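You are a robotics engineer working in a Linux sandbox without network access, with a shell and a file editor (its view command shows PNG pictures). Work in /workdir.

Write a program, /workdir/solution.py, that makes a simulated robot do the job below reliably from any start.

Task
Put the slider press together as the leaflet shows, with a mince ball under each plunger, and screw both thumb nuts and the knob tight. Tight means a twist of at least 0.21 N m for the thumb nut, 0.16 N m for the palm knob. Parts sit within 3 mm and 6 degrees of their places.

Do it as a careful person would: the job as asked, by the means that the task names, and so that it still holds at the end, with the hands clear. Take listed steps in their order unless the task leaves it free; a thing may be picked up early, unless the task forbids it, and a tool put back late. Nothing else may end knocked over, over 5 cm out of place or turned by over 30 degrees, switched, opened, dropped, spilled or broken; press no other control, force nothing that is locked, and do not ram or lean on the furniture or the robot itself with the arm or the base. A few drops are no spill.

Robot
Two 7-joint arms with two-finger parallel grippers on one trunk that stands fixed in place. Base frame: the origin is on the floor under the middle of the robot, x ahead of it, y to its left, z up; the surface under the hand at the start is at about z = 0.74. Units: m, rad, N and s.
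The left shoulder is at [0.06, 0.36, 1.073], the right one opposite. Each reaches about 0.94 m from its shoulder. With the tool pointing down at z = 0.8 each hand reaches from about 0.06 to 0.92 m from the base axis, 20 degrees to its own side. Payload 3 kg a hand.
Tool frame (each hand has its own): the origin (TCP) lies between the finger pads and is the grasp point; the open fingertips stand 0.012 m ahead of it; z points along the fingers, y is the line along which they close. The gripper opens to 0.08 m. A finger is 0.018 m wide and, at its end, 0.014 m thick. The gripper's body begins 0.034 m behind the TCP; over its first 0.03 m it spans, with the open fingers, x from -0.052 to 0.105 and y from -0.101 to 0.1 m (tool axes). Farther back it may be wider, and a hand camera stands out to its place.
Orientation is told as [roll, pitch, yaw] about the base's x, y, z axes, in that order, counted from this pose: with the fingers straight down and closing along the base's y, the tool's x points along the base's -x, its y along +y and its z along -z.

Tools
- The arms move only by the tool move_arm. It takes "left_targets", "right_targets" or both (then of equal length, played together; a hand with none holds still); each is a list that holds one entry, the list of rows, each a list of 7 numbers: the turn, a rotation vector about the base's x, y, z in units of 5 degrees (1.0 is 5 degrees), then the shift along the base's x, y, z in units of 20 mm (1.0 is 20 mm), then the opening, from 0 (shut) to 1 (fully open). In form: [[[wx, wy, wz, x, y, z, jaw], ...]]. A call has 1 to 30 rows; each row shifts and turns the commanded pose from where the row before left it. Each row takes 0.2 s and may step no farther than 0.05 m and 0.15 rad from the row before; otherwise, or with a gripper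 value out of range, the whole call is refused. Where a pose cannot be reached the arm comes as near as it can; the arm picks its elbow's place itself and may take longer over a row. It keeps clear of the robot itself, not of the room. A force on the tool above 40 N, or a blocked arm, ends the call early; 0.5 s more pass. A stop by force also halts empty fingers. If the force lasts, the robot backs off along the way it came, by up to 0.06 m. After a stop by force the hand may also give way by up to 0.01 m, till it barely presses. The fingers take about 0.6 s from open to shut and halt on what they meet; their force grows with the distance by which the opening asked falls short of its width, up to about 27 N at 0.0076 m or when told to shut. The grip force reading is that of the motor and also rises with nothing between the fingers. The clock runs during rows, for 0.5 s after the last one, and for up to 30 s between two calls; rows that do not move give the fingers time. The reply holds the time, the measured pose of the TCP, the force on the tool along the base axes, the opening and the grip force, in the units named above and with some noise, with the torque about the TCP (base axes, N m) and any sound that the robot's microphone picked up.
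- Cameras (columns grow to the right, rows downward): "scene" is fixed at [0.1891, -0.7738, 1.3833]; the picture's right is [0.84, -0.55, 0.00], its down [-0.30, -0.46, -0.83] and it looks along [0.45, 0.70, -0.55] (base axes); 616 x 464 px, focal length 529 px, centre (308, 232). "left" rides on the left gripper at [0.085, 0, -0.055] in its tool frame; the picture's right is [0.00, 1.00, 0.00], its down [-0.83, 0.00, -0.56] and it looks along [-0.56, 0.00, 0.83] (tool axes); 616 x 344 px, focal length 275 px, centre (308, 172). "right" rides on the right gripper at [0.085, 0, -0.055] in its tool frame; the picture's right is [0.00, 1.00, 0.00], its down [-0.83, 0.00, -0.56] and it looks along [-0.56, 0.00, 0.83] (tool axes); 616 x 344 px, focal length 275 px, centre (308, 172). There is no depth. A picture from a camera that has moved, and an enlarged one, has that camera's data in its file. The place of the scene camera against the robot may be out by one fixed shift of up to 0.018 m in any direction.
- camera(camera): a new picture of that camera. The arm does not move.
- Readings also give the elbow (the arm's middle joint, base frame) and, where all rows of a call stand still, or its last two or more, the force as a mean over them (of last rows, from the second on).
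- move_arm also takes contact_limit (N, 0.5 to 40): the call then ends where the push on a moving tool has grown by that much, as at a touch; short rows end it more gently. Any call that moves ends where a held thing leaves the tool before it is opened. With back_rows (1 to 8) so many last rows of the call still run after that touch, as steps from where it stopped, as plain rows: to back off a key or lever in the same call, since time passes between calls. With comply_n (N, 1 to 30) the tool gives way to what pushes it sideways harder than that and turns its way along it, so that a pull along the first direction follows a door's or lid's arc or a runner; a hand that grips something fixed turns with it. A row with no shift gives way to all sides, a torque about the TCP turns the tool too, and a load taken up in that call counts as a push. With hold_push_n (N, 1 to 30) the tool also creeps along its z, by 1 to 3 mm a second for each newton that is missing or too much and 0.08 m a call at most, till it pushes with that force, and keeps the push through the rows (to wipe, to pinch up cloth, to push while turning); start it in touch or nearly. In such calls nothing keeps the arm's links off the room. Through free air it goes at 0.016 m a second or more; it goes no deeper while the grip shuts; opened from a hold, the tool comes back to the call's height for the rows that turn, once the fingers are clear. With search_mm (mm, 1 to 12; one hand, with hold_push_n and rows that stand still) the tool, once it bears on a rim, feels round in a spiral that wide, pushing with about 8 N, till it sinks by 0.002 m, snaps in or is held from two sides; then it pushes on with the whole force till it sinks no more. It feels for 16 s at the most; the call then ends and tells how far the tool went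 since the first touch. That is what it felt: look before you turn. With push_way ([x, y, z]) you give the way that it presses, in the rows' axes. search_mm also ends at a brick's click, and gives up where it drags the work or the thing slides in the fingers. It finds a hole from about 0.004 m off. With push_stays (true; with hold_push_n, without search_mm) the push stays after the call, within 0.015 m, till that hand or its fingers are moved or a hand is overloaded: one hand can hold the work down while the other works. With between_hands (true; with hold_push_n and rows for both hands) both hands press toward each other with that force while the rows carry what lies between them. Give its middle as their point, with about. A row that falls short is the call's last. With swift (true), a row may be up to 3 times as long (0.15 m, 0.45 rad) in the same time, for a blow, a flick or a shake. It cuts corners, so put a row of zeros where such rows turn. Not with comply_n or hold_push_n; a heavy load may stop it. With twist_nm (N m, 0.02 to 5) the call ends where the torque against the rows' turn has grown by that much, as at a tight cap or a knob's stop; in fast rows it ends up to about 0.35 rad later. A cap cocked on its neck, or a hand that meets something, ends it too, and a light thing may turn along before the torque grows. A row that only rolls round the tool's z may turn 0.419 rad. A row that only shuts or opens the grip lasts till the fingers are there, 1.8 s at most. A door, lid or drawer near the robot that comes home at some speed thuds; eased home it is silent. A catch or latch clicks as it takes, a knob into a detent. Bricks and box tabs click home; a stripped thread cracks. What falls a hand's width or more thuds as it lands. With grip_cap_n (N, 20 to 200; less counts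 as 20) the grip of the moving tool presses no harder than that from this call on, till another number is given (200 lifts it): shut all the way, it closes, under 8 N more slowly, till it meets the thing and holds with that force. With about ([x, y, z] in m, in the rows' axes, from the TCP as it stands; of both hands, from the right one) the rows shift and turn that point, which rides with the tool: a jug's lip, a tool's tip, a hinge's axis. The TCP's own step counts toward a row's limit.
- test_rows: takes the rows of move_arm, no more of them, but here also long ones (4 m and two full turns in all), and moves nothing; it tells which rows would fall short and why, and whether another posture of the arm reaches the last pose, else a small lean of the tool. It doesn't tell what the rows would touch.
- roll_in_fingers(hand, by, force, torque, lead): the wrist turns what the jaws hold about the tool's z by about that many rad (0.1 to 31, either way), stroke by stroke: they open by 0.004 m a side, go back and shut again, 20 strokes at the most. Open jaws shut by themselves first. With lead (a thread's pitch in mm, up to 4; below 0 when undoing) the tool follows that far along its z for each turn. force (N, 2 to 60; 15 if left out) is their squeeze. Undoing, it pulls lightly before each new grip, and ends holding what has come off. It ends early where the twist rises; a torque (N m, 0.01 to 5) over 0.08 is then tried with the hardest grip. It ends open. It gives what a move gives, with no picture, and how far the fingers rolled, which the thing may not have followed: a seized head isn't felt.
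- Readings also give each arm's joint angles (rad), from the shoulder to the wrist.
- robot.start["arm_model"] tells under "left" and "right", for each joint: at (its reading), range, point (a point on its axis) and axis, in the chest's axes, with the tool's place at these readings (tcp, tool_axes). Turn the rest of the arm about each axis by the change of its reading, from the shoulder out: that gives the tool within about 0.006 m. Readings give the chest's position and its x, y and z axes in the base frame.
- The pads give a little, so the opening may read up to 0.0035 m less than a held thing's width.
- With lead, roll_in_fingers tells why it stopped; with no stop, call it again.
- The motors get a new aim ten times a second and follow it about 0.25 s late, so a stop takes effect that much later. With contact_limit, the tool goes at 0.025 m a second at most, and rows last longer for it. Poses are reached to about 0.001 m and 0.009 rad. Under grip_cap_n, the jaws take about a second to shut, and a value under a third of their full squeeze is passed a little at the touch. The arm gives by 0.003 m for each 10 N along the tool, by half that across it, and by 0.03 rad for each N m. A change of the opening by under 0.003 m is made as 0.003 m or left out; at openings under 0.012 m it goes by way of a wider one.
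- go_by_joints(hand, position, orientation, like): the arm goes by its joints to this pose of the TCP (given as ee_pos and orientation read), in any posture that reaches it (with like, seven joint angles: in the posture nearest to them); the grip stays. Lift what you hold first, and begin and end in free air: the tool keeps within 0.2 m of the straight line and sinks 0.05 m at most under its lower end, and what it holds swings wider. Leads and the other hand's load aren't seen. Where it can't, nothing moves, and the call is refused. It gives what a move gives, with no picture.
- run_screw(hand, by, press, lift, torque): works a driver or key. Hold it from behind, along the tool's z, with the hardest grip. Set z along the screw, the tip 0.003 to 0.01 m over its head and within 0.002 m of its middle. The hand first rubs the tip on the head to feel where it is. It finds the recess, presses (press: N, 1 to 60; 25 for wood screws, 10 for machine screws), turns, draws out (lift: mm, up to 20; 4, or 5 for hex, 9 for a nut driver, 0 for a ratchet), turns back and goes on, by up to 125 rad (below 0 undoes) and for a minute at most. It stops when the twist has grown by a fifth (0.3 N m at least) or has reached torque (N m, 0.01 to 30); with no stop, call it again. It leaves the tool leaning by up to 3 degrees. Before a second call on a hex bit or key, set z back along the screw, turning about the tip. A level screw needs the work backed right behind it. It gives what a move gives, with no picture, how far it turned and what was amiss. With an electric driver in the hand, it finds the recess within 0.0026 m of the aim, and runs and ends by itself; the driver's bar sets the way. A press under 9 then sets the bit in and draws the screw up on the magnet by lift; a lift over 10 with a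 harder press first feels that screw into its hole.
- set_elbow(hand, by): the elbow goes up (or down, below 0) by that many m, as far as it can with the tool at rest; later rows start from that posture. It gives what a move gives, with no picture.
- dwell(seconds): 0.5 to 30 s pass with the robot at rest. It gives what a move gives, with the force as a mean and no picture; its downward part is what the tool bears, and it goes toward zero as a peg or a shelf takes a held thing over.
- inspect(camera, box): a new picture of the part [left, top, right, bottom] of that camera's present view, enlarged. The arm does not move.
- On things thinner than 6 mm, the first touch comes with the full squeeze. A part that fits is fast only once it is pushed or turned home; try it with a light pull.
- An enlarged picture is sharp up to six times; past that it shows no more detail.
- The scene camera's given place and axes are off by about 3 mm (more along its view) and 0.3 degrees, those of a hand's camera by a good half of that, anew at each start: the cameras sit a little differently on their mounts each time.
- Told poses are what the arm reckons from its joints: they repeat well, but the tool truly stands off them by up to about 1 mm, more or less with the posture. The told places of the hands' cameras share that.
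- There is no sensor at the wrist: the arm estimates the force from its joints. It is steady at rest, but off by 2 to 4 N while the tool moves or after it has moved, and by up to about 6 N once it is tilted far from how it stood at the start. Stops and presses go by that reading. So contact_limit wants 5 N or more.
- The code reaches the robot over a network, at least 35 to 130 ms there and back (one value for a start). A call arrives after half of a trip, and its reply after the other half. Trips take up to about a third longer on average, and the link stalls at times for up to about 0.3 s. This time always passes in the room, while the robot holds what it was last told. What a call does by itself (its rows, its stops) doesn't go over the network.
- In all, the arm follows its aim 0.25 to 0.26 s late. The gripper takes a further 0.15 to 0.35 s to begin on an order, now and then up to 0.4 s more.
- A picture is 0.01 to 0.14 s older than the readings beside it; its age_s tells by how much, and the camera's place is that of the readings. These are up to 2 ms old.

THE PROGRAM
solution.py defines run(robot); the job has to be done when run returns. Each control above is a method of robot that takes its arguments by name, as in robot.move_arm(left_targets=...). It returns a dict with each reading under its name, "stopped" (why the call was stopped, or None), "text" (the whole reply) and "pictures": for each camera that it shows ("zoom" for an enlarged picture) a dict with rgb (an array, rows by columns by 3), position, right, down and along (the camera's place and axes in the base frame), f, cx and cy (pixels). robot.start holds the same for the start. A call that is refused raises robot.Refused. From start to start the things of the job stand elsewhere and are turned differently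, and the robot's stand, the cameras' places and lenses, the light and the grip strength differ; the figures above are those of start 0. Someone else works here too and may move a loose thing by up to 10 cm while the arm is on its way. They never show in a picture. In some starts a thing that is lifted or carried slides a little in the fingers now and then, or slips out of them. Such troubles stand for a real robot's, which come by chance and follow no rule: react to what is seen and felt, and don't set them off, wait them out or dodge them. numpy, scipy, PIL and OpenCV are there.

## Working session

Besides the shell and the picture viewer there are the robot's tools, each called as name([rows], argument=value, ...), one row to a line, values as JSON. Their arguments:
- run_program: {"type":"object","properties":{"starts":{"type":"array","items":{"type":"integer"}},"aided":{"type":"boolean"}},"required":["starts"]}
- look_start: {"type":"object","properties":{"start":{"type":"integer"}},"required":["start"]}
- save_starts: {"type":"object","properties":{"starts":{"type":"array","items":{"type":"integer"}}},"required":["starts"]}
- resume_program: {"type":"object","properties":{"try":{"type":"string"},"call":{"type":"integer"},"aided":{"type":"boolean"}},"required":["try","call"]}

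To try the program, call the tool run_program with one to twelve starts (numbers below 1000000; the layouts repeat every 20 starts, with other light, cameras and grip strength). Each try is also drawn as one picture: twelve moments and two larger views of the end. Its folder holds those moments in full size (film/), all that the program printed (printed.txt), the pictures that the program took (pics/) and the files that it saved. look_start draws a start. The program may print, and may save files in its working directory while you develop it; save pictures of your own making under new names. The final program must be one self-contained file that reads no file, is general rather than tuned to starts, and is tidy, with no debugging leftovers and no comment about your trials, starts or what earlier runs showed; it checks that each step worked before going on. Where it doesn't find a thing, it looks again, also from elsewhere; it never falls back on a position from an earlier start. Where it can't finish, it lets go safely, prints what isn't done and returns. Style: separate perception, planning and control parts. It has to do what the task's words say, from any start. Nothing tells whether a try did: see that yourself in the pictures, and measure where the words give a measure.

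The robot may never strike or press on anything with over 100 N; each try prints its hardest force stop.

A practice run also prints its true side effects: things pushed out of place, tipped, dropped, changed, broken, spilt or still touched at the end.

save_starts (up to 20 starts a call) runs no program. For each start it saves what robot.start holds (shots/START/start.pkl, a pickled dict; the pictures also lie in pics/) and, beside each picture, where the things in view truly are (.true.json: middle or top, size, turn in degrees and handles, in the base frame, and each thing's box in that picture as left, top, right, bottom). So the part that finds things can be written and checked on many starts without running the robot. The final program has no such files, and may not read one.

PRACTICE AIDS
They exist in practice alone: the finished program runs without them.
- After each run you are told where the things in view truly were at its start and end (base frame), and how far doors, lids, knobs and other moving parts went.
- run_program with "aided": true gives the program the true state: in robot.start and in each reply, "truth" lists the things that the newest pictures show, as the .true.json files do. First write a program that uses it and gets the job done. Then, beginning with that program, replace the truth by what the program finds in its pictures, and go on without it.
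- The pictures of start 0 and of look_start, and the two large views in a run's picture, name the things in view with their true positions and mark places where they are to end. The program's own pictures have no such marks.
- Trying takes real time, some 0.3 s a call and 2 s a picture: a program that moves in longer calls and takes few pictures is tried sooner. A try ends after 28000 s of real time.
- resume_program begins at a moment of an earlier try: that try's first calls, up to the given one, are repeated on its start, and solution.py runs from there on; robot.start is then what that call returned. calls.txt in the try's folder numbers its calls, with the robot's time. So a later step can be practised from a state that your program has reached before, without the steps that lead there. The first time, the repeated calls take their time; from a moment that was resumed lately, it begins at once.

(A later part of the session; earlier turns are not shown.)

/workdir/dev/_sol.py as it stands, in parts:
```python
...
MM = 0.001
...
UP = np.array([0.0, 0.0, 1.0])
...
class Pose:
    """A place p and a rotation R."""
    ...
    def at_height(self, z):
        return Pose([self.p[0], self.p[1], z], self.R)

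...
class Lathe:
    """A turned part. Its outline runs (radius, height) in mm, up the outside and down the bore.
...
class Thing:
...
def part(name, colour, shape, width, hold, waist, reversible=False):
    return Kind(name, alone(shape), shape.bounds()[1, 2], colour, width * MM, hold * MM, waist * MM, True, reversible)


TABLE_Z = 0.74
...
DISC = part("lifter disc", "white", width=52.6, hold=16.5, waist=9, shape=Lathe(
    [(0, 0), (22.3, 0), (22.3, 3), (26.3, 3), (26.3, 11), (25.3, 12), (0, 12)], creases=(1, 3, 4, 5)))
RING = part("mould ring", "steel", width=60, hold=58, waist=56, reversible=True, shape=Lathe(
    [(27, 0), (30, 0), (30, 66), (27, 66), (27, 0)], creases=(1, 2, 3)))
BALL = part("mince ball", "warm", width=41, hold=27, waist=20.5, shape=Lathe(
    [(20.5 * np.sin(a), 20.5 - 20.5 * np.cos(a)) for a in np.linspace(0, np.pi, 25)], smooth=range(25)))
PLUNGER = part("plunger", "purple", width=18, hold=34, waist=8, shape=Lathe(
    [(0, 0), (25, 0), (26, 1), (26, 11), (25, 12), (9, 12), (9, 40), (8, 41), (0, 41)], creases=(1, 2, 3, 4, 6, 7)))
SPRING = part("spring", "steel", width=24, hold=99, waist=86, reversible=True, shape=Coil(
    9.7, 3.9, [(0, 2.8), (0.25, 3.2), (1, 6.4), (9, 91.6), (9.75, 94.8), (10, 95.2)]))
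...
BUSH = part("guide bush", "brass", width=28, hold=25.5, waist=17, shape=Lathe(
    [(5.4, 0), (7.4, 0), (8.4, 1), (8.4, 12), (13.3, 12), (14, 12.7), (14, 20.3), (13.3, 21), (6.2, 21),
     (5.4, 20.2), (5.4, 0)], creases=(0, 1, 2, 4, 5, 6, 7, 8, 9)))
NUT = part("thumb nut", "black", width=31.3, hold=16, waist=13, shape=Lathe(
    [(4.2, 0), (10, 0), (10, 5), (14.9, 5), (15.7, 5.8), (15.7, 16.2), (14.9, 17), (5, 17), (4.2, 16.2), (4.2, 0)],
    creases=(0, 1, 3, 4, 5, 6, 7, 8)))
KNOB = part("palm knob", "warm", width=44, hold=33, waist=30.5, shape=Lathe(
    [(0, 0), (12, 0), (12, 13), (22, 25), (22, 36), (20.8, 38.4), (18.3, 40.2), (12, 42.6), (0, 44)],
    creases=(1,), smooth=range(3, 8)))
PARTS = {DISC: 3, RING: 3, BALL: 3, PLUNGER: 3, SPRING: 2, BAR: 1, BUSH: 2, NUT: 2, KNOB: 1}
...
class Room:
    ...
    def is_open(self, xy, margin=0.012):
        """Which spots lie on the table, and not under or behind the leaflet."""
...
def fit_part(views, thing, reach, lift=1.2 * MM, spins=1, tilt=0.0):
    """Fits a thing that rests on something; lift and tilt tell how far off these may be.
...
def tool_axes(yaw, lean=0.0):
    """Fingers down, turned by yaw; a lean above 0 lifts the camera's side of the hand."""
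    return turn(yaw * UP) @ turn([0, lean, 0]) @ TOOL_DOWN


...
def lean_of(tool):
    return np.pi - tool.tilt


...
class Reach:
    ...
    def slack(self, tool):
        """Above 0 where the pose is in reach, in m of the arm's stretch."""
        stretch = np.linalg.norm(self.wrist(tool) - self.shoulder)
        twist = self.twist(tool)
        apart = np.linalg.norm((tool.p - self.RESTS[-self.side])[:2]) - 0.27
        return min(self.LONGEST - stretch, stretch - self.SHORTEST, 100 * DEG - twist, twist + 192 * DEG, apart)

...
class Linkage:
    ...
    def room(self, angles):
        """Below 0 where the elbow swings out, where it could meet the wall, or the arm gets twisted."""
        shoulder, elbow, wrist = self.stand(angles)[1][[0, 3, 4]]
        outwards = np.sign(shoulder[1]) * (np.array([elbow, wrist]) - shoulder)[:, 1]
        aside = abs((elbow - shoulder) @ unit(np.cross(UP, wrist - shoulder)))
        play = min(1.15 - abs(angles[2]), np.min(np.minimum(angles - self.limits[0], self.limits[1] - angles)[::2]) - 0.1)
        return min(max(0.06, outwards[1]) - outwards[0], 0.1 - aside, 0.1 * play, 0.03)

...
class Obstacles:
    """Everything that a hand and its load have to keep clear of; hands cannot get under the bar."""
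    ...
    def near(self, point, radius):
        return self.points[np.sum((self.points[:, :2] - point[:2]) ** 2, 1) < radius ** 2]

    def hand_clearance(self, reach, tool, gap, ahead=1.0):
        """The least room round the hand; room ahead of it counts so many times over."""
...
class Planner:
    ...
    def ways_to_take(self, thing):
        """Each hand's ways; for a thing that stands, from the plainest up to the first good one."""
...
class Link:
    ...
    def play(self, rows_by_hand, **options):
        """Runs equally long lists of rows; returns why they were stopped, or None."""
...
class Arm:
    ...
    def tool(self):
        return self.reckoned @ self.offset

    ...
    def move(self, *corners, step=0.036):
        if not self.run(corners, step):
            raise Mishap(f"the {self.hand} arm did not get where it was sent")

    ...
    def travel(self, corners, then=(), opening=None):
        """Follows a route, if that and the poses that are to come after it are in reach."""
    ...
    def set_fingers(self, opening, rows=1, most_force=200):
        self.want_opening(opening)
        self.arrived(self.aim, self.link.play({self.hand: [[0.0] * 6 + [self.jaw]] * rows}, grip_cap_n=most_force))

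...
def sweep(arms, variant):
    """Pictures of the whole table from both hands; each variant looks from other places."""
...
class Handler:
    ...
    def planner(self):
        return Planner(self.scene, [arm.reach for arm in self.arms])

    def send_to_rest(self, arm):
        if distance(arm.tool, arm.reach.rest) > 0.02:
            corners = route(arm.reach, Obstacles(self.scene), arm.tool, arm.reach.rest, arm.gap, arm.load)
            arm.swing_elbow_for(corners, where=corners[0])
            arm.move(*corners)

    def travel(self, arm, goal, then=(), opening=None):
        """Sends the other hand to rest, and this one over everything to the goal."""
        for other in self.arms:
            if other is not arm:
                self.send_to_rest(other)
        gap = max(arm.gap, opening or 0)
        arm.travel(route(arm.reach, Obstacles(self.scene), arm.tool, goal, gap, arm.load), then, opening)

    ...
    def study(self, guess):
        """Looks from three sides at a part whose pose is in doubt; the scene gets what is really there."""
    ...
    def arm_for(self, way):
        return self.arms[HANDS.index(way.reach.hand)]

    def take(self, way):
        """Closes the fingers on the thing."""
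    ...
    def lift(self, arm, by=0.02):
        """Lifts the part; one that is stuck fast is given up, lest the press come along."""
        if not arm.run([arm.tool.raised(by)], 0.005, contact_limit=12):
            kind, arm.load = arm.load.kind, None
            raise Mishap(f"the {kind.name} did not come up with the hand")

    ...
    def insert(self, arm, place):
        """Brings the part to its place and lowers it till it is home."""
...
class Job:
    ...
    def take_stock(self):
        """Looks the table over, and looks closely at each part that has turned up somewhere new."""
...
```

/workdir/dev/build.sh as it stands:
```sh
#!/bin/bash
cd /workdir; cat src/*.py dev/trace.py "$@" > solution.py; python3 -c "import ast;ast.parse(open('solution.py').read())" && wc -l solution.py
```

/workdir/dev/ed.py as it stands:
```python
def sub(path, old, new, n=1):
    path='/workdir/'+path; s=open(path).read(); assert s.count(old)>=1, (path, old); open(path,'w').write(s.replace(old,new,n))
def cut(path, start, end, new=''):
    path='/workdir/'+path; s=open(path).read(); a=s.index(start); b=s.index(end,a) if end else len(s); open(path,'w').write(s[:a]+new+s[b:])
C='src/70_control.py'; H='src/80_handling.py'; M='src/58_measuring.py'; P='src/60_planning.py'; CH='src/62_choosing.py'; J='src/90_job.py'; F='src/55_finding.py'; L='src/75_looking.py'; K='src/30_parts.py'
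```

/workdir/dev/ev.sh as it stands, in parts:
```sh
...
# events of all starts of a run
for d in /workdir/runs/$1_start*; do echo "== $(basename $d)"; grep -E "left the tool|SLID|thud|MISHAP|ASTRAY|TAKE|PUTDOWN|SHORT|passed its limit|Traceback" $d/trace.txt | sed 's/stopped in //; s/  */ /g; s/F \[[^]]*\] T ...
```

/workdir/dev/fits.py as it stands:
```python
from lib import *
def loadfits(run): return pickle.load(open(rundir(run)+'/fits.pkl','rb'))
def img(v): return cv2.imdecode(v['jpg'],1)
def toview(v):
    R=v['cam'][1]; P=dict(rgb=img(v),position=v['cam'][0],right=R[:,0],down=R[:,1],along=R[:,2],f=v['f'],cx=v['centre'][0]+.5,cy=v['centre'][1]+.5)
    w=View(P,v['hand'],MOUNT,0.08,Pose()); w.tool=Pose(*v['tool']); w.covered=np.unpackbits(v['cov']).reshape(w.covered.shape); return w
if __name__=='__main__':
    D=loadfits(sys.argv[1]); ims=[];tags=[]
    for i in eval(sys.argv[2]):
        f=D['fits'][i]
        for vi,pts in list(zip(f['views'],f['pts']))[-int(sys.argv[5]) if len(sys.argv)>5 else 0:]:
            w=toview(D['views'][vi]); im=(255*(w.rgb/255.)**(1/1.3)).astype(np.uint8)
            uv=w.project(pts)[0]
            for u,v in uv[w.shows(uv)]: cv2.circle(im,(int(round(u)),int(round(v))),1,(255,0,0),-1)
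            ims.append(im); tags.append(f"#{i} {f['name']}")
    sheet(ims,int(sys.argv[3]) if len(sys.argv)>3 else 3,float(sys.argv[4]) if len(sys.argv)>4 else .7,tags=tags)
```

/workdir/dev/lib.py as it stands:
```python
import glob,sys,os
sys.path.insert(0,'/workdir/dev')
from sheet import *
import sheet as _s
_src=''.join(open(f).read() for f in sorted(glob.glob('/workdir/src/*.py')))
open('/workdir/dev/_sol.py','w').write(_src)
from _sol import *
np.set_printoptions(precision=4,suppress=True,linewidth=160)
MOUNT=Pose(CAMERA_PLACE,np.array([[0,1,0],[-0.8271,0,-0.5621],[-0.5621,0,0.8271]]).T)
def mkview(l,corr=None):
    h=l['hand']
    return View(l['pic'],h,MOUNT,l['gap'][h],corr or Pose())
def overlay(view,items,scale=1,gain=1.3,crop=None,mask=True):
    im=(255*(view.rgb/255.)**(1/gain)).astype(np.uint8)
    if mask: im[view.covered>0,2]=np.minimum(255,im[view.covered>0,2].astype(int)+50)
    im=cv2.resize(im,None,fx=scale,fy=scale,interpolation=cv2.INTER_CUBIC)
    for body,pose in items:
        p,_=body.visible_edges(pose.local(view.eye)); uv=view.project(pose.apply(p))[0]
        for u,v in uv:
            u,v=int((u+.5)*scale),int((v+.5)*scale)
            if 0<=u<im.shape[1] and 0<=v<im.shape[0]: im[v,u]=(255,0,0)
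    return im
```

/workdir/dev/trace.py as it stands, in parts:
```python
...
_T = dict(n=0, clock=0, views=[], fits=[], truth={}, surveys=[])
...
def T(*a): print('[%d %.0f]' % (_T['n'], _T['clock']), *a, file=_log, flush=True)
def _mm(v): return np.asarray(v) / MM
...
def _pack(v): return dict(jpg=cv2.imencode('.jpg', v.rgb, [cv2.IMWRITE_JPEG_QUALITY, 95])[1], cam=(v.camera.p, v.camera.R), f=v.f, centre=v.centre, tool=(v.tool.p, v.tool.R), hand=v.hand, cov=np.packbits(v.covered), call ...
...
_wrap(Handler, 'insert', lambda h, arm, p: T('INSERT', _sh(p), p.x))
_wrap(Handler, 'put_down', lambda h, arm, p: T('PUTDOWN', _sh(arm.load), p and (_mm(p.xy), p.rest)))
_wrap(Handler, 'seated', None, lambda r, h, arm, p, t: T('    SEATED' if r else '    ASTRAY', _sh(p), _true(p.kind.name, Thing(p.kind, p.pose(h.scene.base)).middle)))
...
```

View /workdir/v/a.png

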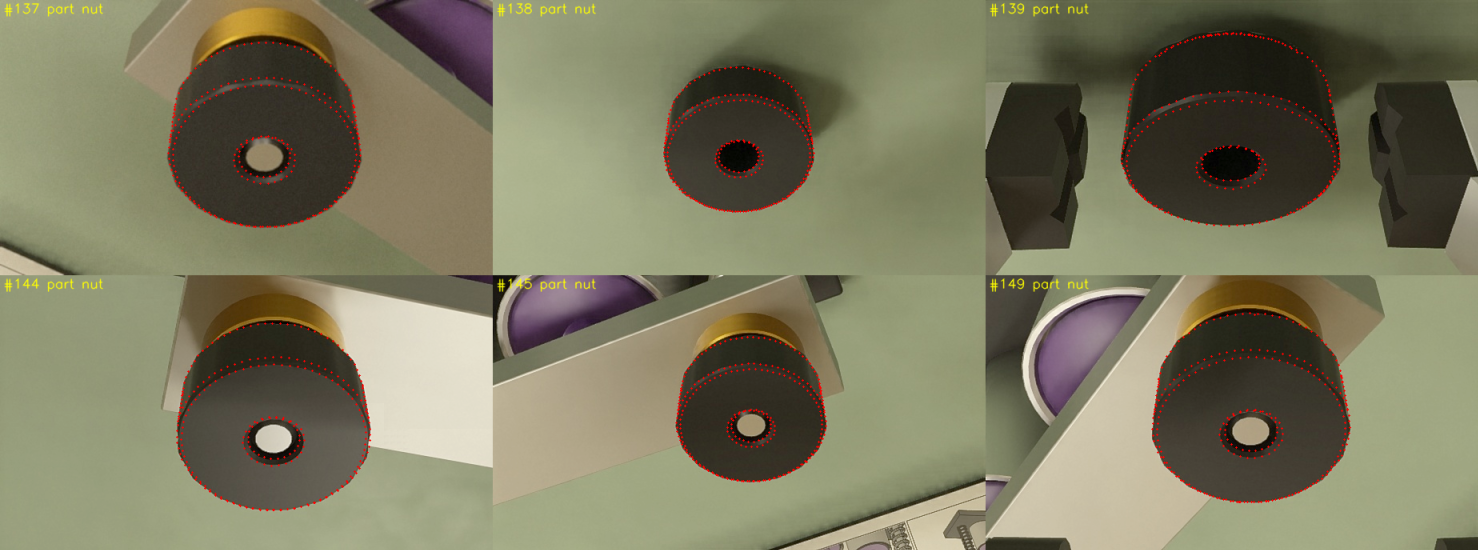

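```bash
cd /workdir; grep -E "roll" runs/024_start2/trace.txt | sed 's/stopped in //; s/  */ /g' | cut -c1-200; cat src/20_shapes.py | sed -n 1,135p; cat src/40_edges.py | sed -n 95,200p
```

```text
[629 840] roll r [ 524.6 -269.7 157.5] F [-1.6 0.9 -1. ] Tz-0.11 gap47.7 gf0 fingers rolled: 17.453 strokes: 7
[630 907] roll r [ 524.1 -269.2 154.6] F [-1.5 0.6 0. ] Tz-0.06 gap47.7 gf0 fingers rolled: 15.708 strokes: 6
[631 954] roll r [ 523.6 -269.3 153.2] F [-1.7 1.5 -1.5] Tz-0.05 gap47.4 gf0 the twist at the wrist rose to the torque asked for fingers rolled: 4.974 strokes: 5
[658 1054] roll l [577.2 -4.2 160. ] F [-0.3 -1.3 0. ] Tz0.30 gap47.7 gf0 fingers rolled: 19.548 strokes: 7
[659 1120] roll l [577. -4.9 157.1] F [ 0.2 -2.7 -0.3] Tz0.16 gap47.7 gf0 fingers rolled: 15.708 strokes: 6
[660 1146] roll l [577. -4.6 156.7] F [ 1.3 -2.4 0. ] Tz0.35 gap47.7 gf0 the twist at the wrist rose to the torque asked for fingers rolled: 2.356 strokes: 3
[714 1274] roll l [576.8 -3.5 159.3] F [ 0.8 -1.2 -0.3] Tz0.14 gap47.7 gf0 the twist at the wrist rose to the torque asked for fingers rolled: 10.873 strokes: 6
[768 1410] roll l [577.2 -3.9 161. ] F [-0.5 -2.1 -0.2] Tz0.19 gap47.1 gf0 the twist at the wrist rose to the torque asked for fingers rolled: 10.175 strokes: 7
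[824 1537] roll l [577.2 -3.4 158.2] F [ 0.1 -2.4 -0.2] Tz0.29 gap47.7 gf0 the twist at the wrist rose to the torque asked for fingers rolled: 5.201 strokes: 7
[849 1633] roll r [ 550.2 -137. 166. ] F [-0.8 0. -0.1] Tz-0.15 gap64.5 gf0 fingers rolled: 17.279 strokes: 7
[850 1700] roll r [ 550.1 -136.8 161.9] F [-1.2 0.8 1.7] Tz-0.17 gap64.5 gf0 fingers rolled: 15.882 strokes: 6
[851 1740] roll r [ 549.9 -136.6 160.7] F [ 0.2 1.8 -0.6] Tz-0.20 gap64.5 gf0 the twist at the wrist rose to the torque asked for fingers rolled: 5.445 strokes: 4
[897 1810] roll l [ 550.9 -137.8 164.2] F [-0.3 -1.3 -1.4] Tz0.19 gap64.2 gf0 the twist at the wrist rose to the torque asked for fingers rolled: 0.035 strokes: 2

# ======================================================================================
# Models: shapes that can tell where their edges show, from the leaflet's parts
# ======================================================================================

EDGE_STEP = 1.2 * MM
CLOUD_STEP = 7 * MM
SKIN = 0.2 * MM


def line_edge(a, b, step=EDGE_STEP):
    a, b = np.asarray(a, float), np.asarray(b, float)
    count = max(2, int(np.linalg.norm(b - a) / step))
    share = (np.arange(count)[:, None] + 0.5) / count
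    return a + share * (b - a), np.tile(unit(b - a), (count, 1))


def circle_edge(radius, z, centre=(0.0, 0.0), step=EDGE_STEP, least=24):
    angle = np.linspace(0, 2 * np.pi, max(least, int(2 * np.pi * radius / step)), endpoint=False)
    c, s = np.cos(angle), np.sin(angle)
    return (np.stack([centre[0] + radius * c, centre[1] + radius * s, z + 0 * c], 1),
            np.stack([-s, c, 0 * c], 1))


def joined(edges):
    edges = list(edges) + [(np.zeros((0, 3)), np.zeros((0, 3)))]
    return np.vstack([e[0] for e in edges]), np.vstack([e[1] for e in edges])


class Lathe:
    """A turned part. Its outline runs (radius, height) in mm, up the outside and down the bore.

    creases lists the outline's corners that show as circles, smooth those that are rounded off.
    """
    CELL = 0.1 * MM

    def __init__(self, outline, creases=(), smooth=(), rim=True):
        self.outline = np.array(outline, float) * MM
        self.creases = [self.outline[i] for i in creases]
        self.radius, self.height = self.outline.max(0)
        self.rim = rim
        both_sides = np.vstack([self.outline, self.outline[::-1] * [-1, 1]])
        self.pad = int(self.radius / self.CELL) + 4
        section = np.zeros((int(self.height / self.CELL) + 8, 2 * self.pad), np.uint8)
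        for half in np.split(both_sides, 2):
            cv2.fillPoly(section, [np.round(half / self.CELL + [self.pad, 4]).astype(np.int32)], 1)
        self.section = cv2.erode(section, np.ones((5, 5), np.uint8))[:, self.pad:] > 0
        self.samples, self.normals = self._sample_outline(smooth)

    def _sample_outline(self, smooth):
        """Points of the outline with their normals' angles: along its sides and round its corners."""
        sides = np.diff(self.outline, axis=0)
        angles = np.arctan2(-sides[:, 0], sides[:, 1])
        samples = []
        for i, (start, side) in enumerate(zip(self.outline, sides)):
            count = max(2, int(np.linalg.norm(side) / (0.15 * MM)))
            samples += [(*(start + side * (k + 0.5) / count), angles[i]) for k in range(count)]
            if i and i in smooth:
                samples += [(*start, angle) for angle in np.arange(angles[i - 1], angles[i], 0.25 * DEG)]
        samples = np.array([s for s in samples if np.cos(s[2]) > 0.01])
        return samples[:, :2], np.stack([np.cos(samples[:, 2]), np.sin(samples[:, 2])], 1)

    def contains(self, points):
        column = np.round(np.hypot(points[..., 0], points[..., 1]) / self.CELL).astype(int)
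        row = np.round(points[..., 2] / self.CELL).astype(int) + 4
        rows, columns = self.section.shape
        return self.section[np.clip(row, 0, rows - 1), np.clip(column, 0, columns - 1)]

    def bounds(self):
        return np.array([[-self.radius, -self.radius, 0], [self.radius, self.radius, self.height]])

    def mass_heights(self):
        """How high the centre of mass lies over a floor, for each whole degree of tilt."""
        rows, columns = np.nonzero(self.section)
        centre = (np.average(rows, weights=columns) - 4) * self.CELL
        tilts = np.arange(181)[:, None] * DEG
        return np.max(self.outline[:, 0] * np.sin(tilts) + (centre - self.outline[:, 1]) * np.cos(tilts), 1)

    def cloud(self):
        lengths = np.concatenate([[0], np.cumsum(np.linalg.norm(np.diff(self.outline, axis=0), axis=1))])
        corners = np.unique(np.round(lengths / (3 * MM)), return_index=True)[1]
        stations = np.concatenate([lengths[corners], np.arange(CLOUD_STEP / 2, lengths[-1], CLOUD_STEP)])
        levels = np.stack([np.interp(stations, lengths, column) for column in self.outline.T], 1)
        return np.vstack([circle_edge(r, z, step=CLOUD_STEP, least=10)[0] for r, z in levels])

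    def edges(self, eye):
        circles = [circle_edge(r, z) for r, z in self.creases]
        return joined(circles + ([self._rim(eye)] if self.rim else []))

    def _rim(self, eye):
        """Where the eye's rays graze the surface."""
        (r, z), (nr, nz) = self.samples.T, self.normals.T
        cosine = (r + nz / nr * (z - eye[2])) / max(np.hypot(eye[0], eye[1]), 1e-6)
        keep = np.tile(np.abs(cosine) < 1, 2)
        half = np.arccos(np.clip(cosine, -1, 1))
        angle = (np.arctan2(eye[1], eye[0]) + np.concatenate([half, -half]))[keep]
        r, z, nr, nz = (np.tile(v, 2)[keep] for v in (r, z, nr, nz))
        points = np.stack([r * np.cos(angle), r * np.sin(angle), z], 1)
        normals = np.stack([nr * np.cos(angle), nr * np.sin(angle), nz], 1)
        spread = np.unique(np.round(points / EDGE_STEP), axis=0, return_index=True)[1]
        return points[spread], unit(np.cross(normals, points - eye))[spread]


class Slab:
    """A flat block (sizes in mm) with holes along its middle line; its top face's edges show."""

    def __init__(self, length, width, height, holes=(), hole_radius=0.0):
        self.half = np.array([length, width]) * MM / 2
        self.height = height * MM
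        self.holes = [x * MM for x in holes]
        self.hole_radius = hole_radius * MM

    def contains(self, points):
        inside = np.all(np.abs(points[..., :2]) < self.half - SKIN, -1)
        return inside & (points[..., 2] > SKIN) & (points[..., 2] < self.height - SKIN)

    def bounds(self):
        return np.array([[*-self.half, 0], [*self.half, self.height]])

    def cloud(self):
        x, y = (np.linspace(-h, h, int(2 * h / CLOUD_STEP) + 2) for h in self.half)
        return np.array([[a, b, self.height] for a in x for b in y])

    def edges(self, eye):
        corners = [[*(self.half * s), self.height] for s in ((1, 1), (-1, 1), (-1, -1), (1, -1))]
        return joined([line_edge(corners[i - 1], corners[i], 2.5 * EDGE_STEP) for i in range(4)]
                      + [circle_edge(self.hole_radius, self.height, (x, 0), EDGE_STEP / 2)
                         for x in self.holes])


class Coil:
    """A wire (sizes in mm) wound round the z axis; rise gives its height after so many turns."""

    def __init__(self, radius, wire, rise):
        turns, heights = np.array(rise, float).T
class EdgeHits:
    """For each visible edge point of a body: the picture's edges across it, within reach.

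    offsets are in m at the point's depth, and slopes tells how a point's shift changes them.
    """
    KEPT = 6
    HALF_STRENGTH = 0.035

    def __init__(self, view, body, pose, reach):
        points, tangents = body.visible_edges(pose.local(view.eye))
        points, tangents = pose.apply(points), tangents @ pose.R.T
        pixels, depths = view.project(points)
        seen = view.shows(pixels) & (depths > 0.03) & view.unhidden(points)
        self.view, self.points = view, points[seen]
        self.pixels, depths, tangents = pixels[seen], depths[seen], tangents[seen]
        along = unit(view.project(self.points + 1e-5 * tangents)[0] - self.pixels)
        self.across = np.stack([-along[:, 1], along[:, 0]], 1)
        self.pixel_size = depths / view.f
        lean = np.sum(self.across * (self.pixels - view.centre), 1) / view.f
        self.slopes = np.column_stack([self.across, -lean]) @ view.camera.R.T
        self.offsets = self.strengths = np.zeros((0, self.KEPT))
        if len(self.points):
            self._search(along, reach)

    def _search(self, along, reach):
        size = np.median(self.pixel_size)
        span = int(np.clip(reach / size, 4, 90))
        steps = np.arange(-span, span + 0.25, 0.5)
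        lines = self.pixels[:, None] + steps[None, :, None] * self.across[:, None]
        tones = self.view.edge_tones
        beside = np.clip(0.3 * MM / size, 0.7, 2.0) * along[:, None]
        profile = sum(sample(tones, lines + k * beside, cv2.INTER_CUBIC) for k in (-1, 0, 1)) / 3
        slope = np.sqrt(np.mean((profile[:, 2:] - profile[:, :-2]) ** 2, -1))
        before, middle, after = slope[:, :-2], slope[:, 1:-1], slope[:, 2:]
        peak = (middle > before) & (middle >= after) & self.view.shows(lines[:, 2:-2], 1)
        fine = 0.25 * (before - after) / np.minimum(before - 2 * middle + after, -1e-9)
        strength = np.where(peak, middle ** 2 / (middle ** 2 + self.HALF_STRENGTH ** 2), 0)
        strength *= 0.7 + 0.3 * middle / (middle.max(1, keepdims=True) + 1e-9)
        best = np.argsort(-strength, 1)[:, :self.KEPT]
        offsets = steps[2:-2] + np.clip(fine, -0.25, 0.25)
        self.offsets = np.take_along_axis(offsets, best, 1) * self.pixel_size[:, None]
        self.strengths = np.take_along_axis(strength, best, 1)

    def twist_slopes(self, origin):
        """How the offsets change with a twist (shift, turn) of the body about origin."""
        return np.hstack([self.slopes, np.cross(self.points - origin, self.slopes)])


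def best_shift(hits, slopes, reach):
    """The shift along two directions at which most edge points meet an edge, and its score."""
    offsets, strengths = (np.vstack([getattr(h, n) for h in hits]) for n in ("offsets", "strengths"))
    thin = slice(None, None, max(1, len(slopes) // 250))
    width = max(reach / 10, np.median(np.concatenate([h.pixel_size for h in hits])) * 0.7)
    line = np.arange(-reach, reach + 1e-9, width)
    grid = np.stack(np.meshgrid(line, line), -1).reshape(-1, 2)
    misses = offsets[None, thin] - (grid @ slopes[thin].T)[..., None]
    scores = (strengths[thin] * np.exp(-0.5 * (misses / width) ** 2)).max(2).mean(1)
    return grid[np.argmax(scores)]


def solve_edges(hits, slopes, spreads, past, widths):
    """Robust least squares for the parameters' step; each width narrows the choice of edges.

    spreads are the parameters' prior spreads and past how far they have gone already.
    Returns the step and the share of the edge points that then lie on an edge.
    """
    offsets, strengths = (np.vstack([getattr(h, n) for h in hits]) for n in ("offsets", "strengths"))
    grain = np.concatenate([h.pixel_size for h in hits])
    rows, step = np.arange(len(slopes)), np.zeros(len(spreads))
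    for width in widths:
        width = np.maximum(width, 0.6 * grain)
        for _ in range(3):
            misses = offsets - (slopes @ step)[:, None]
            fits = strengths * np.exp(-0.5 * (misses / width[:, None]) ** 2)
            choice = fits.argmax(1)
            weights = fits[rows, choice] / (3 * width) ** 2
            normal = slopes.T @ (weights[:, None] * slopes) + np.diag(spreads ** -2.0)
            pull = slopes.T @ (weights * offsets[rows, choice]) - past / spreads ** 2
            step = np.linalg.solve(normal, pull)
    near = np.abs(offsets - (slopes @ step)[:, None]) < np.maximum(0.35 * MM, grain)[:, None]
    return step, float(np.mean((strengths * near).max(1)))


@dataclass
class Fit:
    pose: Pose
    support: float
    count: int


SLIDE = np.eye(6)[:2]
SLIDE_AND_LIFT = np.eye(6)[:3]
SLIDE_AND_YAW = np.eye(6)[[0, 1, 5]]


def fit_body(views, body, pose, twists=SLIDE, spreads=None, reach=4 * MM):
    """Moves the body by the given twists till its edges lie on the pictures' edges.

    The first two twists are searched over the whole reach first.
    """
    twists = np.asarray(twists, float)
    spreads = np.full(len(twists), 0.05) if spreads is None else np.asarray(spreads, float)
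    past, support = np.zeros(len(twists)), 0.0
    for stage, (span, widths) in enumerate([(1.5 * reach, None),
                                            (max(reach / 2, 2 * MM), [0.8 * MM, 0.5 * MM, 0.3 * MM]),
                                            (1.2 * MM, [0.3 * MM, 0.2 * MM, 0.12 * MM])]):
```

```bash
cd /workdir/dev; cat > d2.py <<'EOF'
from fits import *
import _sol
data={'nut':[],'knob':[]}
for tag in ['24:1','24:2','24:7','21:4','21:5','21:9']:
    D=loadfits(tag)
    for f in D['fits']:
        n=f['name'].split()
        if n[0]=='part' and n[1] in data:
            z=f['start'][0][2]
            data[n[1]].append(([toview(D['views'][i]) for i in f['views']],Pose(f['end'][0]),0.74 if z<0.78 else (0.8785 if n[1]=='nut' else 0.8695)))
def ev(name,kind):
    out={1:[],2:[]}
    for views,pose,z in data[name]:
        if abs(pose.p[2]-z)>0.008: continue
        f=fit_part(views,Thing(kind,pose),3*MM,lift=3*MM); f=fit_part(views,Thing(kind,f.pose),3*MM,lift=3*MM)
        out[min(len(views),2)].append(((f.pose.p[2]-z)/MM,f.support))
    return '  '.join(f'{k}v dz {np.mean(v,0)[0]:.1f}±{np.std(v,0)[0]:.1f} sup {np.mean(v,0)[1]:.2f} n{len(v)}' for k,v in out.items())
for R,c,H,b in [(15.7,.8,17,5),(16,.8,17,5),(16,1.1,17,5),(16,.8,17,5.2),(16.1,.8,17,5),(16.2,.8,17,5),(16,1,17,5),(16,1,17.5,5),(16,1,16.5,5)]:
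    k=part('nut','black',width=31,hold=16,waist=13,shape=Lathe([(4.2,0),(10,0),(10,5),(R-c,5),(R,5+c),(R,H-c),(R-c,H),(b,H),(4.2,H-.8),(4.2,0)],creases=(0,1,3,4,5,6,7,8)))
    print(R,c,H,b,ev('nut',k),flush=True)
for s,h in [(1,1),(.99,1),(.98,1),(.98,.98),(1,.97)]:
    o=np.array([(0, 0), (12, 0), (12, 13), (22, 25), (22, 36), (20.8, 38.4), (18.3, 40.2), (12, 42.6), (0, 44)])*[s,h]
    k=part('knob','black',width=31,hold=16,waist=13,shape=Lathe(o,creases=(1,), smooth=range(3, 8)))
    print(s,h,ev('knob',k),flush=True)
EOF
python3 d2.py; python3 fits.py 24:2 "[160,161,166,167]" 4 0.6 1
```

```text
15.7 0.8 17 5 1v dz 3.0±1.1 sup 0.76 n24  2v dz 1.3±1.3 sup 0.64 n15
16 0.8 17 5 1v dz 1.3±1.2 sup 0.78 n24  2v dz 0.5±1.2 sup 0.72 n15
16 1.1 17 5 1v dz 1.5±1.2 sup 0.68 n24  2v dz 0.7±1.2 sup 0.64 n15
16 0.8 17 5.2 1v dz 1.3±1.1 sup 0.76 n24  2v dz 0.6±1.2 sup 0.71 n15
16.1 0.8 17 5 1v dz 0.7±1.2 sup 0.78 n24  2v dz 0.3±1.2 sup 0.75 n15
16.2 0.8 17 5 1v dz 0.2±1.2 sup 0.78 n24  2v dz 0.2±1.2 sup 0.77 n15
16 1 17 5 1v dz 1.4±1.2 sup 0.71 n24  2v dz 0.6±1.2 sup 0.66 n15
16 1 17.5 5 1v dz 0.8±1.1 sup 0.74 n24  2v dz 0.1±1.2 sup 0.72 n15
16 1 16.5 5 1v dz 2.5±1.6 sup 0.68 n24  2v dz 1.1±1.2 sup 0.65 n15
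1 1 1v dz -2.6±1.3 sup 0.91 n13  2v dz -1.6±1.4 sup 0.78 n8
0.99 1 1v dz -1.6±1.2 sup 0.90 n13  2v dz -1.0±1.2 sup 0.81 n8
0.98 1 1v dz -0.6±1.2 sup 0.89 n13  2v dz -0.5±1.2 sup 0.80 n8
0.98 0.98 1v dz 0.4±1.2 sup 0.91 n13  2v dz 0.3±1.2 sup 0.83 n8
1 0.97 1v dz -1.1±1.3 sup 0.90 n13  2v dz -0.3±1.3 sup 0.80 n8
```

View /workdir/v/a.png

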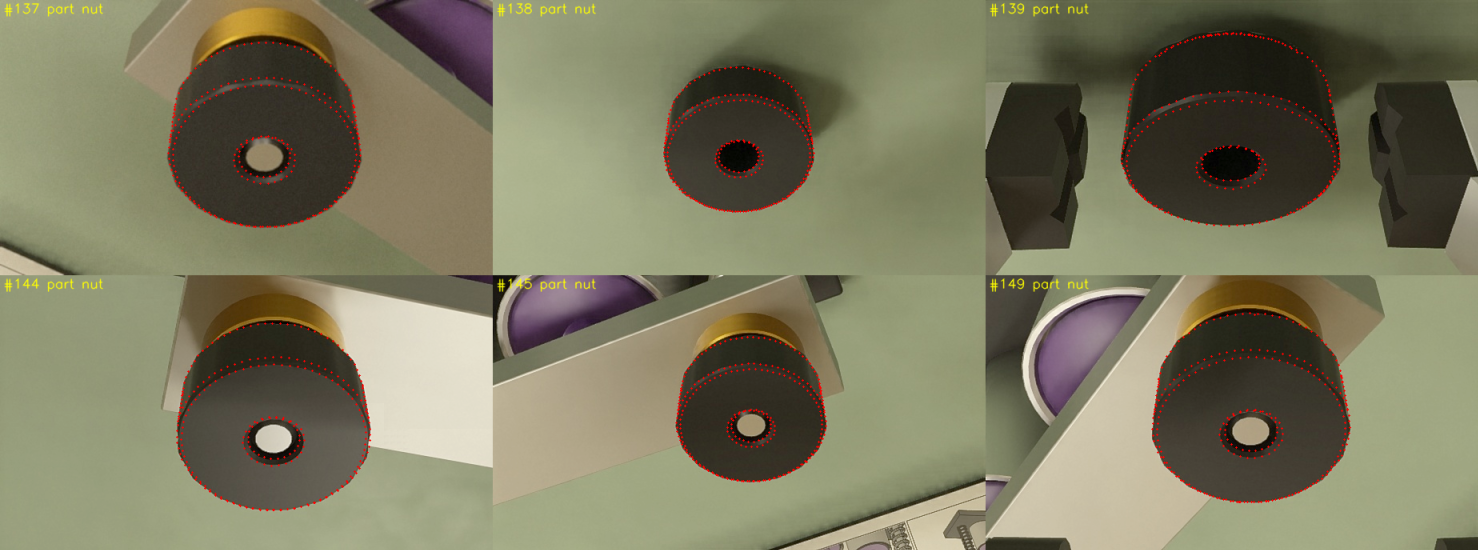

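```bash
cd /workdir/dev; cat > /tmp/u.py <<'EOF'
import sys; sys.path.insert(0,'/workdir/dev')
from ed import *
sub(K,"(14.9, 5), (15.7, 5.8), (15.7, 16.2), (14.9, 17)","(15.4, 5), (16.2, 5.8), (16.2, 16.2), (15.4, 17)")
sub(K,"[(0, 0), (12, 0), (12, 13), (22, 25), (22, 36), (20.8, 38.4), (18.3, 40.2), (12, 42.6), (0, 44)]","[(0, 0), (11.8, 0), (11.8, 13), (21.5, 25), (21.5, 35.6), (20.4, 38), (18, 39.8), (11.8, 42.2), (0, 43.5)]")
sub('dev/trace.py',"lambda h, arm, p: T('PUTDOWN'","lambda h, arm, p=None: T('PUTDOWN'")
EOF
python3 /tmp/u.py; grep -n "def rundir" -A4 sheet.py; grep -n "def sheet" -A12 sheet.py | head -20
cat > e12.py <<'EOF'

# ---- dev experiment: drop parts, keep pictures of them ----
def _drop_work(self):
    self.take_stock(); h = self.handler; sc = h.scene
    rng = np.random.default_rng(int(sc.base.p[0] * 1e5)); dropped = []
    before = [(t.kind.name, t.pose.p, t.pose.R) for t in sc.loose]
    for kind in (DISC, RING, PLUNGER, BUSH, NUT, KNOB, SPRING, BALL, NUT, BUSH):
        try:
            P = h.planner()
            ways = [w for t in sc.loose if t.kind is kind and t.stands for w in P.ways_to_take(t) if lean_of(w.grasp) < .3]
            if not ways: continue
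            way = max(ways, key=lambda w: w.merit); arm = h.arm_for(way)
            h.take(way); h.lift(arm)
            for _ in range(200):
                xy = np.array([rng.uniform(.33, .72), arm.reach.side * rng.uniform(-.1, .4)])
                goal = Pose([*xy, TABLE_Z + rng.uniform(.17, .26)], tool_axes(rng.uniform(-.6, .6), rng.choice([0, 0, .3, .7])))
                if arm.reach.slack(goal) > .02 and Obstacles(sc).hand_clearance(arm.reach, goal, .08) > .02 and sc.room.is_open(xy, .08) and not len(Obstacles(sc).near(xy, .03)): break
            h.travel(arm, goal); arm.load = None
            arm.link.play({arm.hand: [[0, 0, 0, rng.uniform(-.4, .4), rng.uniform(-.4, .4), 0, 1.0]] * 3}); arm.aim = arm.reckoned; arm.jaw = 1.0
            T('DROPPED', kind.name, _mm(goal.p)); arm.move(arm.tool.at_height(1.05))
        except Mishap: 
            for a in self.arms: a.load = None; a.set_fingers(.08); a.move(a.tool.at_height(1.05))
    for a in self.arms: h.send_to_rest(a)
    _T.update(on=False, sweep_truth=[]); views = sweep(self.arms, 0); _T['on'] = True
    truth = []
    for t in _T['sweep_truth']:
        if not any(t['name'] == u['name'] and np.linalg.norm(np.subtract(t['centre'], u['centre'])) < .01 for u in truth): truth.append(t)
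    out = dict(sweep=[_pack(v) for v in views], truth=truth, before=before, base=(sc.base.p, sc.base.R), room=((sc.room.table.p, sc.room.table.R), sc.room.half, sc.room.leaflet and (sc.room.leaflet.p, sc.room.leaflet.R)), props=[(t.kind.name, t.pose.p, t.pose.R) for t in sc.props], studies=[])
    kinds = {k.name.split()[-1]: k for k in PARTS}; strays = []
    for t in truth:
        kind = kinds.get(t['name'].split()[-1])
        if kind and not any(u.kind is kind and np.linalg.norm(u.middle - t['centre']) < .012 for u in sc.loose):
            strays.append((t, Thing(kind, Pose(np.array(t['centre']) - kind.height / 2 * UP + [*rng.normal(0, .006, 2), 0]))))
    sc.loose += [g for _, g in strays]
    global identify
    for t, g in strays:
        def identify(views, scene, guess): out['studies'].append(dict(kind=g.kind.name, truth=t, guess=g.pose.p, views=[_pack(v) for v in views], now=_T['truth'])); return guess
        try: h.study(g)
        except Mishap: pass
    pickle.dump(out, open('drops.pkl', 'wb')); print([(t['name'].split()[-1], t['tilt']) for t, _ in strays])
Job.work = _drop_work
EOF
cd ..; dev/build.sh dev/e12.py
```

```text
11:def rundir(n):
12-    a=str(n).split(':'); return glob.glob(f'/workdir/runs/{int(a[0]):03d}_'+('start'+a[1] if len(a)>1 else '*'))[0]
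13-def load(n): return pickle.load(open(rundir(n)+'/log.pkl','rb'))
14-if __name__=='__main__':
15-    L=load(sys.argv[1]); idx=eval(sys.argv[2]) if len(sys.argv)>2 else range(len(L))
2:def sheet(ims,cols=3,scale=1.0,out='v/a.png',tags=None,gain=1.0):
3-    H=max(i.shape[0] for i in ims); W=max(i.shape[1] for i in ims)
4-    rows=(len(ims)+cols-1)//cols; m=np.zeros((rows*H,cols*W,3),np.uint8)
5-    for k,i in enumerate(ims):
6-        i=np.ascontiguousarray((255*(i/255.)**(1/gain)).astype(np.uint8))
7-        if tags: cv2.putText(i,str(tags[k]),(4,16),0,0.55,(255,255,0),1,cv2.LINE_AA)
8-        m[k//cols*H:k//cols*H+i.shape[0],k%cols*W:k%cols*W+i.shape[1]]=i
9-    if scale!=1: m=cv2.resize(m,None,fx=scale,fy=scale,interpolation=cv2.INTER_AREA if scale<1 else cv2.INTER_CUBIC)
10-    cv2.imwrite(out,m[...,::-1])
11-def rundir(n):
12-    a=str(n).split(':'); return glob.glob(f'/workdir/runs/{int(a[0]):03d}_'+('start'+a[1] if len(a)>1 else '*'))[0]
13-def load(n): return pickle.load(open(rundir(n)+'/log.pkl','rb'))
14-if __name__=='__main__':
2514 solution.py
```

run_program(starts=[22,24,25,28,33], aided=true)

```text
start 22: the program ran to its end; ended at 397 s after 272 calls; force stops 0; side effects: sp bush0 on the floor; picture: runs/025_start22/film.png
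truly, at the start (base frame, m): press base middle [0.552, -0.137, 0.817], turned -101.0 degrees; mould ring middle [0.59, 0.075, 0.773], turned 90.0 degrees; mince ball middle [0.523, -0.342, 0.76], turned 3.0 degrees; plunger middle [0.682, -0.103, 0.761], turned 103.0 degrees; lifter disc middle [0.412, 0.323, 0.746], turned 118.0 degrees; mould ring middle [0.754, 0.186, 0.773], turned 89.0 degrees; mince ball middle [0.683, -0.336, 0.76], turned 160.0 degrees; plunger middle [0.636, 0.152, 0.761], turned -90.0 degrees; lifter disc middle [0.371, 0.209, 0.746], turned 178.0 degrees; mould ring middle [0.465, 0.143, 0.773], turned -37.0 degrees; mince ball middle [0.491, -0.607, 0.76], turned 122.0 degrees; plunger middle [0.52, 0.375, 0.761], turned 52.0 degrees; press bar middle [0.388, -0.183, 0.753], turned -89.0 degrees; press spring middle [0.708, -0.462, 0.789], turned -41.0 degrees; guide bush middle [0.314, -0.307, 0.75], turned 42.0 degrees; press spring middle [0.686, -0.26, 0.789], turned -49.0 degrees
truly, at the end (base frame, m): press base middle [0.552, -0.137, 0.817], turned -101.0 degrees; lifter disc middle [0.413, 0.264, 0.746], turned 175.0 degrees; mould ring middle [0.609, 0.32, 0.773], turned 126.0 degrees; mince ball middle [0.617, -0.221, 0.76], turned -44.0 degrees; plunger middle [0.448, 0.08, 0.761], turned 141.0 degrees; lifter disc middle [0.412, 0.323, 0.746], turned 118.0 degrees; mould ring middle [0.754, 0.186, 0.773], turned 89.0 degrees; mince ball middle [0.683, -0.336, 0.76], turned 160.0 degrees; plunger middle [0.636, 0.152, 0.761], turned -90.0 degrees; lifter disc middle [0.371, 0.209, 0.746], turned 178.0 degrees; mould ring middle [0.46, 0.143, 0.773], turned -36.0 degrees; mince ball middle [0.491, -0.607, 0.76],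 turned 122.0 degrees; plunger middle [0.52, 0.375, 0.761], turned 52.0 degrees; press bar middle [0.387, -0.183, 0.753], turned -89.0 degrees; press spring middle [0.382, 0.0, 0.752], turned 57.0 degrees; press spring middle [0.686, -0.26, 0.789], turned -49.0 degrees
[('ring', 0), ('ball', 0), ('plunger', 0), ('spring', 90), ('bush', 90), ('disc', 0)]
Not fitted: 3 x lifter disc, 3 x mould ring, 3 x mince ball, 3 x plunger, 2 x spring, 1 x press bar, 2 x guide bush, 2 x thumb nut, 1 x palm knob

start 24: the program ran to its end; ended at 354 s after 259 calls; force stops 0; side effects: sp nut1 on the floor; picture: runs/025_start24/film.png
truly, at the start (base frame, m): press base middle [0.637, -0.138, 0.817], turned -85.0 degrees; lifter disc middle [0.742, 0.182, 0.746], turned 122.0 degrees; mould ring middle [0.773, -0.09, 0.773], turned -7.0 degrees; mince ball middle [0.78, -0.318, 0.76], turned -17.0 degrees; plunger middle [0.518, 0.34, 0.761], turned -165.0 degrees; lifter disc middle [0.755, 0.061, 0.746], turned -148.0 degrees; mould ring middle [0.404, 0.186, 0.773], turned -173.0 degrees; mince ball middle [0.784, -0.53, 0.76], turned -96.0 degrees; plunger middle [0.682, 0.274, 0.761], turned 163.0 degrees; lifter disc middle [0.556, 0.153, 0.746], turned -129.0 degrees; mould ring middle [0.764, 0.322, 0.773], turned 86.0 degrees; mince ball middle [0.62, -0.606, 0.76], turned -165.0 degrees; plunger middle [0.443, 0.001, 0.761], turned 105.0 degrees; press bar middle [0.525, -0.13, 0.753], turned -93.0 degrees; press spring middle [0.874, -0.406, 0.789], turned -139.0 degrees; guide bush middle [0.396, -0.265, 0.75], turned 177.0 degrees
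truly, at the end (base frame, m): press base middle [0.637, -0.138, 0.817], turned -85.0 degrees; lifter disc middle [0.742, 0.182, 0.746], turned 122.0 degrees; mould ring middle [0.773, -0.09, 0.773], turned -7.0 degrees; mince ball middle [0.78, -0.318, 0.76], turned -17.0 degrees; plunger middle [0.518, 0.34, 0.761], turned -165.0 degrees; lifter disc middle [0.755, 0.061, 0.746], turned -148.0 degrees; mould ring middle [0.494, 0.391, 0.773], turned -133.0 degrees; mince ball middle [0.784, -0.531, 0.76], turned -96.0 degrees; plunger middle [0.541, 0.097, 0.761], turned 134.0 degrees; lifter disc middle [0.581, 0.277, 0.746], turned -62.0 degrees; mould ring middle [0.764, 0.322, 0.773], turned 86.0 degrees; mince ball middle [0.62, -0.606, 0.76], turned -165.0 degrees; plunger middle [0.443, 0.001, 0.761], turned 105.0 degrees; press bar middle [0.525, -0.13, 0.753], turned -93.0 degrees; press spring middle [0.874, -0.406, 0.789], turned -139.0 degrees; guide bush middle [0.381, -0.278, 0.75], turned 166.0 degrees
[('ring', 0), ('ball', 0), ('plunger', 0), ('disc', 0), ('bush', 0)]
Not fitted: 3 x lifter disc, 3 x mould ring, 3 x mince ball, 3 x plunger, 2 x spring, 1 x press bar, 2 x guide bush, 2 x thumb nut, 1 x palm knob

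start 25: the program ran to its end; ended at 360 s after 280 calls; force stops 0; side effects: none; picture: runs/025_start25/film.png
truly, at the start (base frame, m): press base middle [0.604, -0.053, 0.817], turned -90.0 degrees; lifter disc middle [0.37, 0.288, 0.746], turned 87.0 degrees; mould ring middle [0.56, 0.182, 0.773], turned -42.0 degrees; mince ball middle [0.505, -0.419, 0.765], turned 4.0 degrees; plunger middle [0.799, 0.282, 0.761], turned -13.0 degrees; lifter disc middle [0.427, 0.393, 0.746], turned 156.0 degrees; mould ring middle [0.715, 0.064, 0.773], turned 150.0 degrees; mince ball middle [0.754, -0.407, 0.76], turned -103.0 degrees; plunger middle [0.578, 0.335, 0.761], turned -28.0 degrees; lifter disc middle [0.463, 0.249, 0.746], turned 166.0 degrees; mould ring middle [0.769, 0.378, 0.773], turned -29.0 degrees; mince ball middle [0.582, -0.294, 0.76], turned 89.0 degrees; plunger middle [0.363, 0.202, 0.761], turned 10.0 degrees; press bar middle [0.466, -0.051, 0.753], turned -96.0 degrees; press spring middle [0.831, -0.372, 0.789], turned 162.0 degrees; guide bush middle [0.682, 0.205, 0.75], turned -30.0 degrees
truly, at the end (base frame, m): press base middle [0.604, -0.053, 0.817], turned -90.0 degrees; lifter disc middle [0.37, 0.288, 0.746], turned 87.0 degrees; mould ring middle [0.496, 0.337, 0.779], turned 35.0 degrees; mince ball middle [0.505, -0.419, 0.765], turned 4.0 degrees; plunger middle [0.485, 0.132, 0.761], turned 1.0 degrees; lifter disc middle [0.427, 0.393, 0.746], turned 156.0 degrees; mould ring middle [0.715, 0.064, 0.773], turned 150.0 degrees; mince ball middle [0.754, -0.407, 0.76], turned -103.0 degrees; plunger middle [0.578, 0.336, 0.761], turned -28.0 degrees; lifter disc middle [0.533, 0.31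, 0.746], turned -160.0 degrees; mould ring middle [0.769, 0.378, 0.773], turned -29.0 degrees; mince ball middle [0.581, -0.294, 0.76], turned 90.0 degrees; plunger middle [0.363, 0.202, 0.761], turned 10.0 degrees; press bar middle [0.466, -0.051, 0.753], turned -96.0 degrees; press spring middle [0.831, -0.372, 0.789], turned 162.0 degrees; guide bush middle [0.469, 0.368, 0.75], turned -67.0 degrees
[('ring', 14), ('plunger', 0), ('disc', 0), ('ball', 0), ('bush', 180), ('spring', 0)]
Not fitted: 3 x lifter disc, 3 x mould ring, 3 x mince ball, 3 x plunger, 2 x spring, 1 x press bar, 2 x guide bush, 2 x thumb nut, 1 x palm knob

start 28: the program ran to its end; ended at 376 s after 259 calls; force stops 0; side effects: sp bush1 was dropped, not set down; sp ring1 was dropped, not set down; sp spring1 was dropped, not set down; sp bush0 was dropped, not set down; picture: runs/025_start28/film.png
truly, at the start (base frame, m): press base middle [0.582, -0.114, 0.817], turned -88.0 degrees; lifter disc middle [0.586, 0.277, 0.746], turned 119.0 degrees; mould ring middle [0.693, 0.091, 0.773], turned -102.0 degrees; mince ball middle [0.477, -0.411, 0.765], turned 176.0 degrees; plunger middle [0.378, 0.103, 0.761], turned 126.0 degrees; lifter disc middle [0.499, 0.396, 0.746], turned -165.0 degrees; mould ring middle [0.72, 0.184, 0.773], turned 121.0 degrees; mince ball middle [0.748, -0.246, 0.76], turned 58.0 degrees; plunger middle [0.604, 0.155, 0.761], turned 82.0 degrees; lifter disc middle [0.398, 0.238, 0.746], turned 27.0 degrees; mould ring middle [0.492, 0.116, 0.773], turned 76.0 degrees; mince ball middle [0.355, -0.373, 0.76], turned 92.0 degrees; plunger middle [0.766, 0.324, 0.761], turned -131.0 degrees; press bar middle [0.443, -0.124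, 0.753], turned 83.0 degrees; press spring middle [0.73, -0.366, 0.789], turned 2.0 degrees; guide bush middle [0.379, 0.375, 0.75], turned 16.0 degrees
truly, at the end (base frame, m): 
[('disc', 0), ('ring', 0), ('ball', 0), ('plunger', 0), ('bush', 18)]
Not fitted: 3 x lifter disc, 3 x mould ring, 3 x mince ball, 3 x plunger, 2 x spring, 1 x press bar, 2 x guide bush, 2 x thumb nut, 1 x palm knob

start 33: the program ran to its end; ended at 418 s after 281 calls; force stops 0; side effects: sp nut1 on the floor; sp knob on the floor; sp bush1 was dropped, not set down; sp spring0 was dropped, not set down; sp bush0 was dropped, not set down; sp ring0 was dropped, not set down; picture: runs/025_start33/film.png
truly, at the start (base frame, m): press base middle [0.643, -0.06, 0.817], turned -95.0 degrees; lifter disc middle [0.442, -0.001, 0.746], turned -66.0 degrees; mould ring middle [0.769, -0.13, 0.773], turned 63.0 degrees; mince ball middle [0.524, -0.32, 0.765], turned -101.0 degrees; plunger middle [0.72, 0.314, 0.761], turned -166.0 degrees; lifter disc middle [0.518, 0.17, 0.746], turned 137.0 degrees; mould ring middle [0.686, 0.167, 0.773], turned 67.0 degrees; mince ball middle [0.42, -0.406, 0.76], turned 125.0 degrees; plunger middle [0.496, 0.32, 0.761], turned 8.0 degrees; lifter disc middle [0.598, 0.459, 0.746], turned -113.0 degrees; mould ring middle [0.811, 0.42, 0.773], turned 117.0 degrees; mince ball middle [0.632, -0.386, 0.765], turned -5.0 degrees; press bar middle [0.516, -0.038, 0.753], turned 92.0 degrees; press spring middle [0.374, -0.227, 0.789], turned 10.0 degrees; guide bush middle [0.442, 0.131, 0.75], turned -35.0 degrees; press spring middle [0.799, -0.341, 0.789], turned 27.0 degrees
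truly, at the end (base frame, m): press base middle [0.643, -0.06, 0.817], turned -95.0 degrees; lifter disc middle [0.442, -0.001, 0.746], turned -66.0 degrees; mould ring middle [0.463, -0.1, 0.773], turned 127.0 degrees; mince ball middle [0.524, -0.32, 0.765], turned -101.0 degrees; plunger middle [0.621, 0.344, 0.761], turned 25.0 degrees; lifter disc middle [0.638, 0.397, 0.746], turned 162.0 degrees; mould ring middle [0.686, 0.167, 0.773], turned 67.0 degrees; mince ball middle [0.447, 0.053, 0.76], turned 121.0 degrees; plunger middle [0.496, 0.32, 0.761], turned 8.0 degrees; lifter disc middle [0.598, 0.459, 0.746], turned -113.0 degrees; mould ring middle [0.811, 0.42, 0.773], turned 117.0 degrees; mince ball middle [0.632, -0.386, 0.765], turned -5.0 degrees; plunger middle [0.398, 0.259, 0.761], turned 95.0 degrees; press bar middle [0.516, -0.038, 0.753], turned 92.0 degrees; press spring middle [0.587, -0.248, 0.753], turned -83.0 degrees; guide bush middle [0.577, 0.214, 0.752], turned 24.0 degrees
[('ring', 0), ('plunger', 0), ('disc', 0), ('ball', 46), ('spring', 90), ('bush', 63)]
Not fitted: 3 x lifter disc, 3 x mould ring, 3 x mince ball, 3 x plunger, 2 x spring, 1 x press bar, 2 x guide bush, 2 x thumb nut, 1 x palm knob
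```

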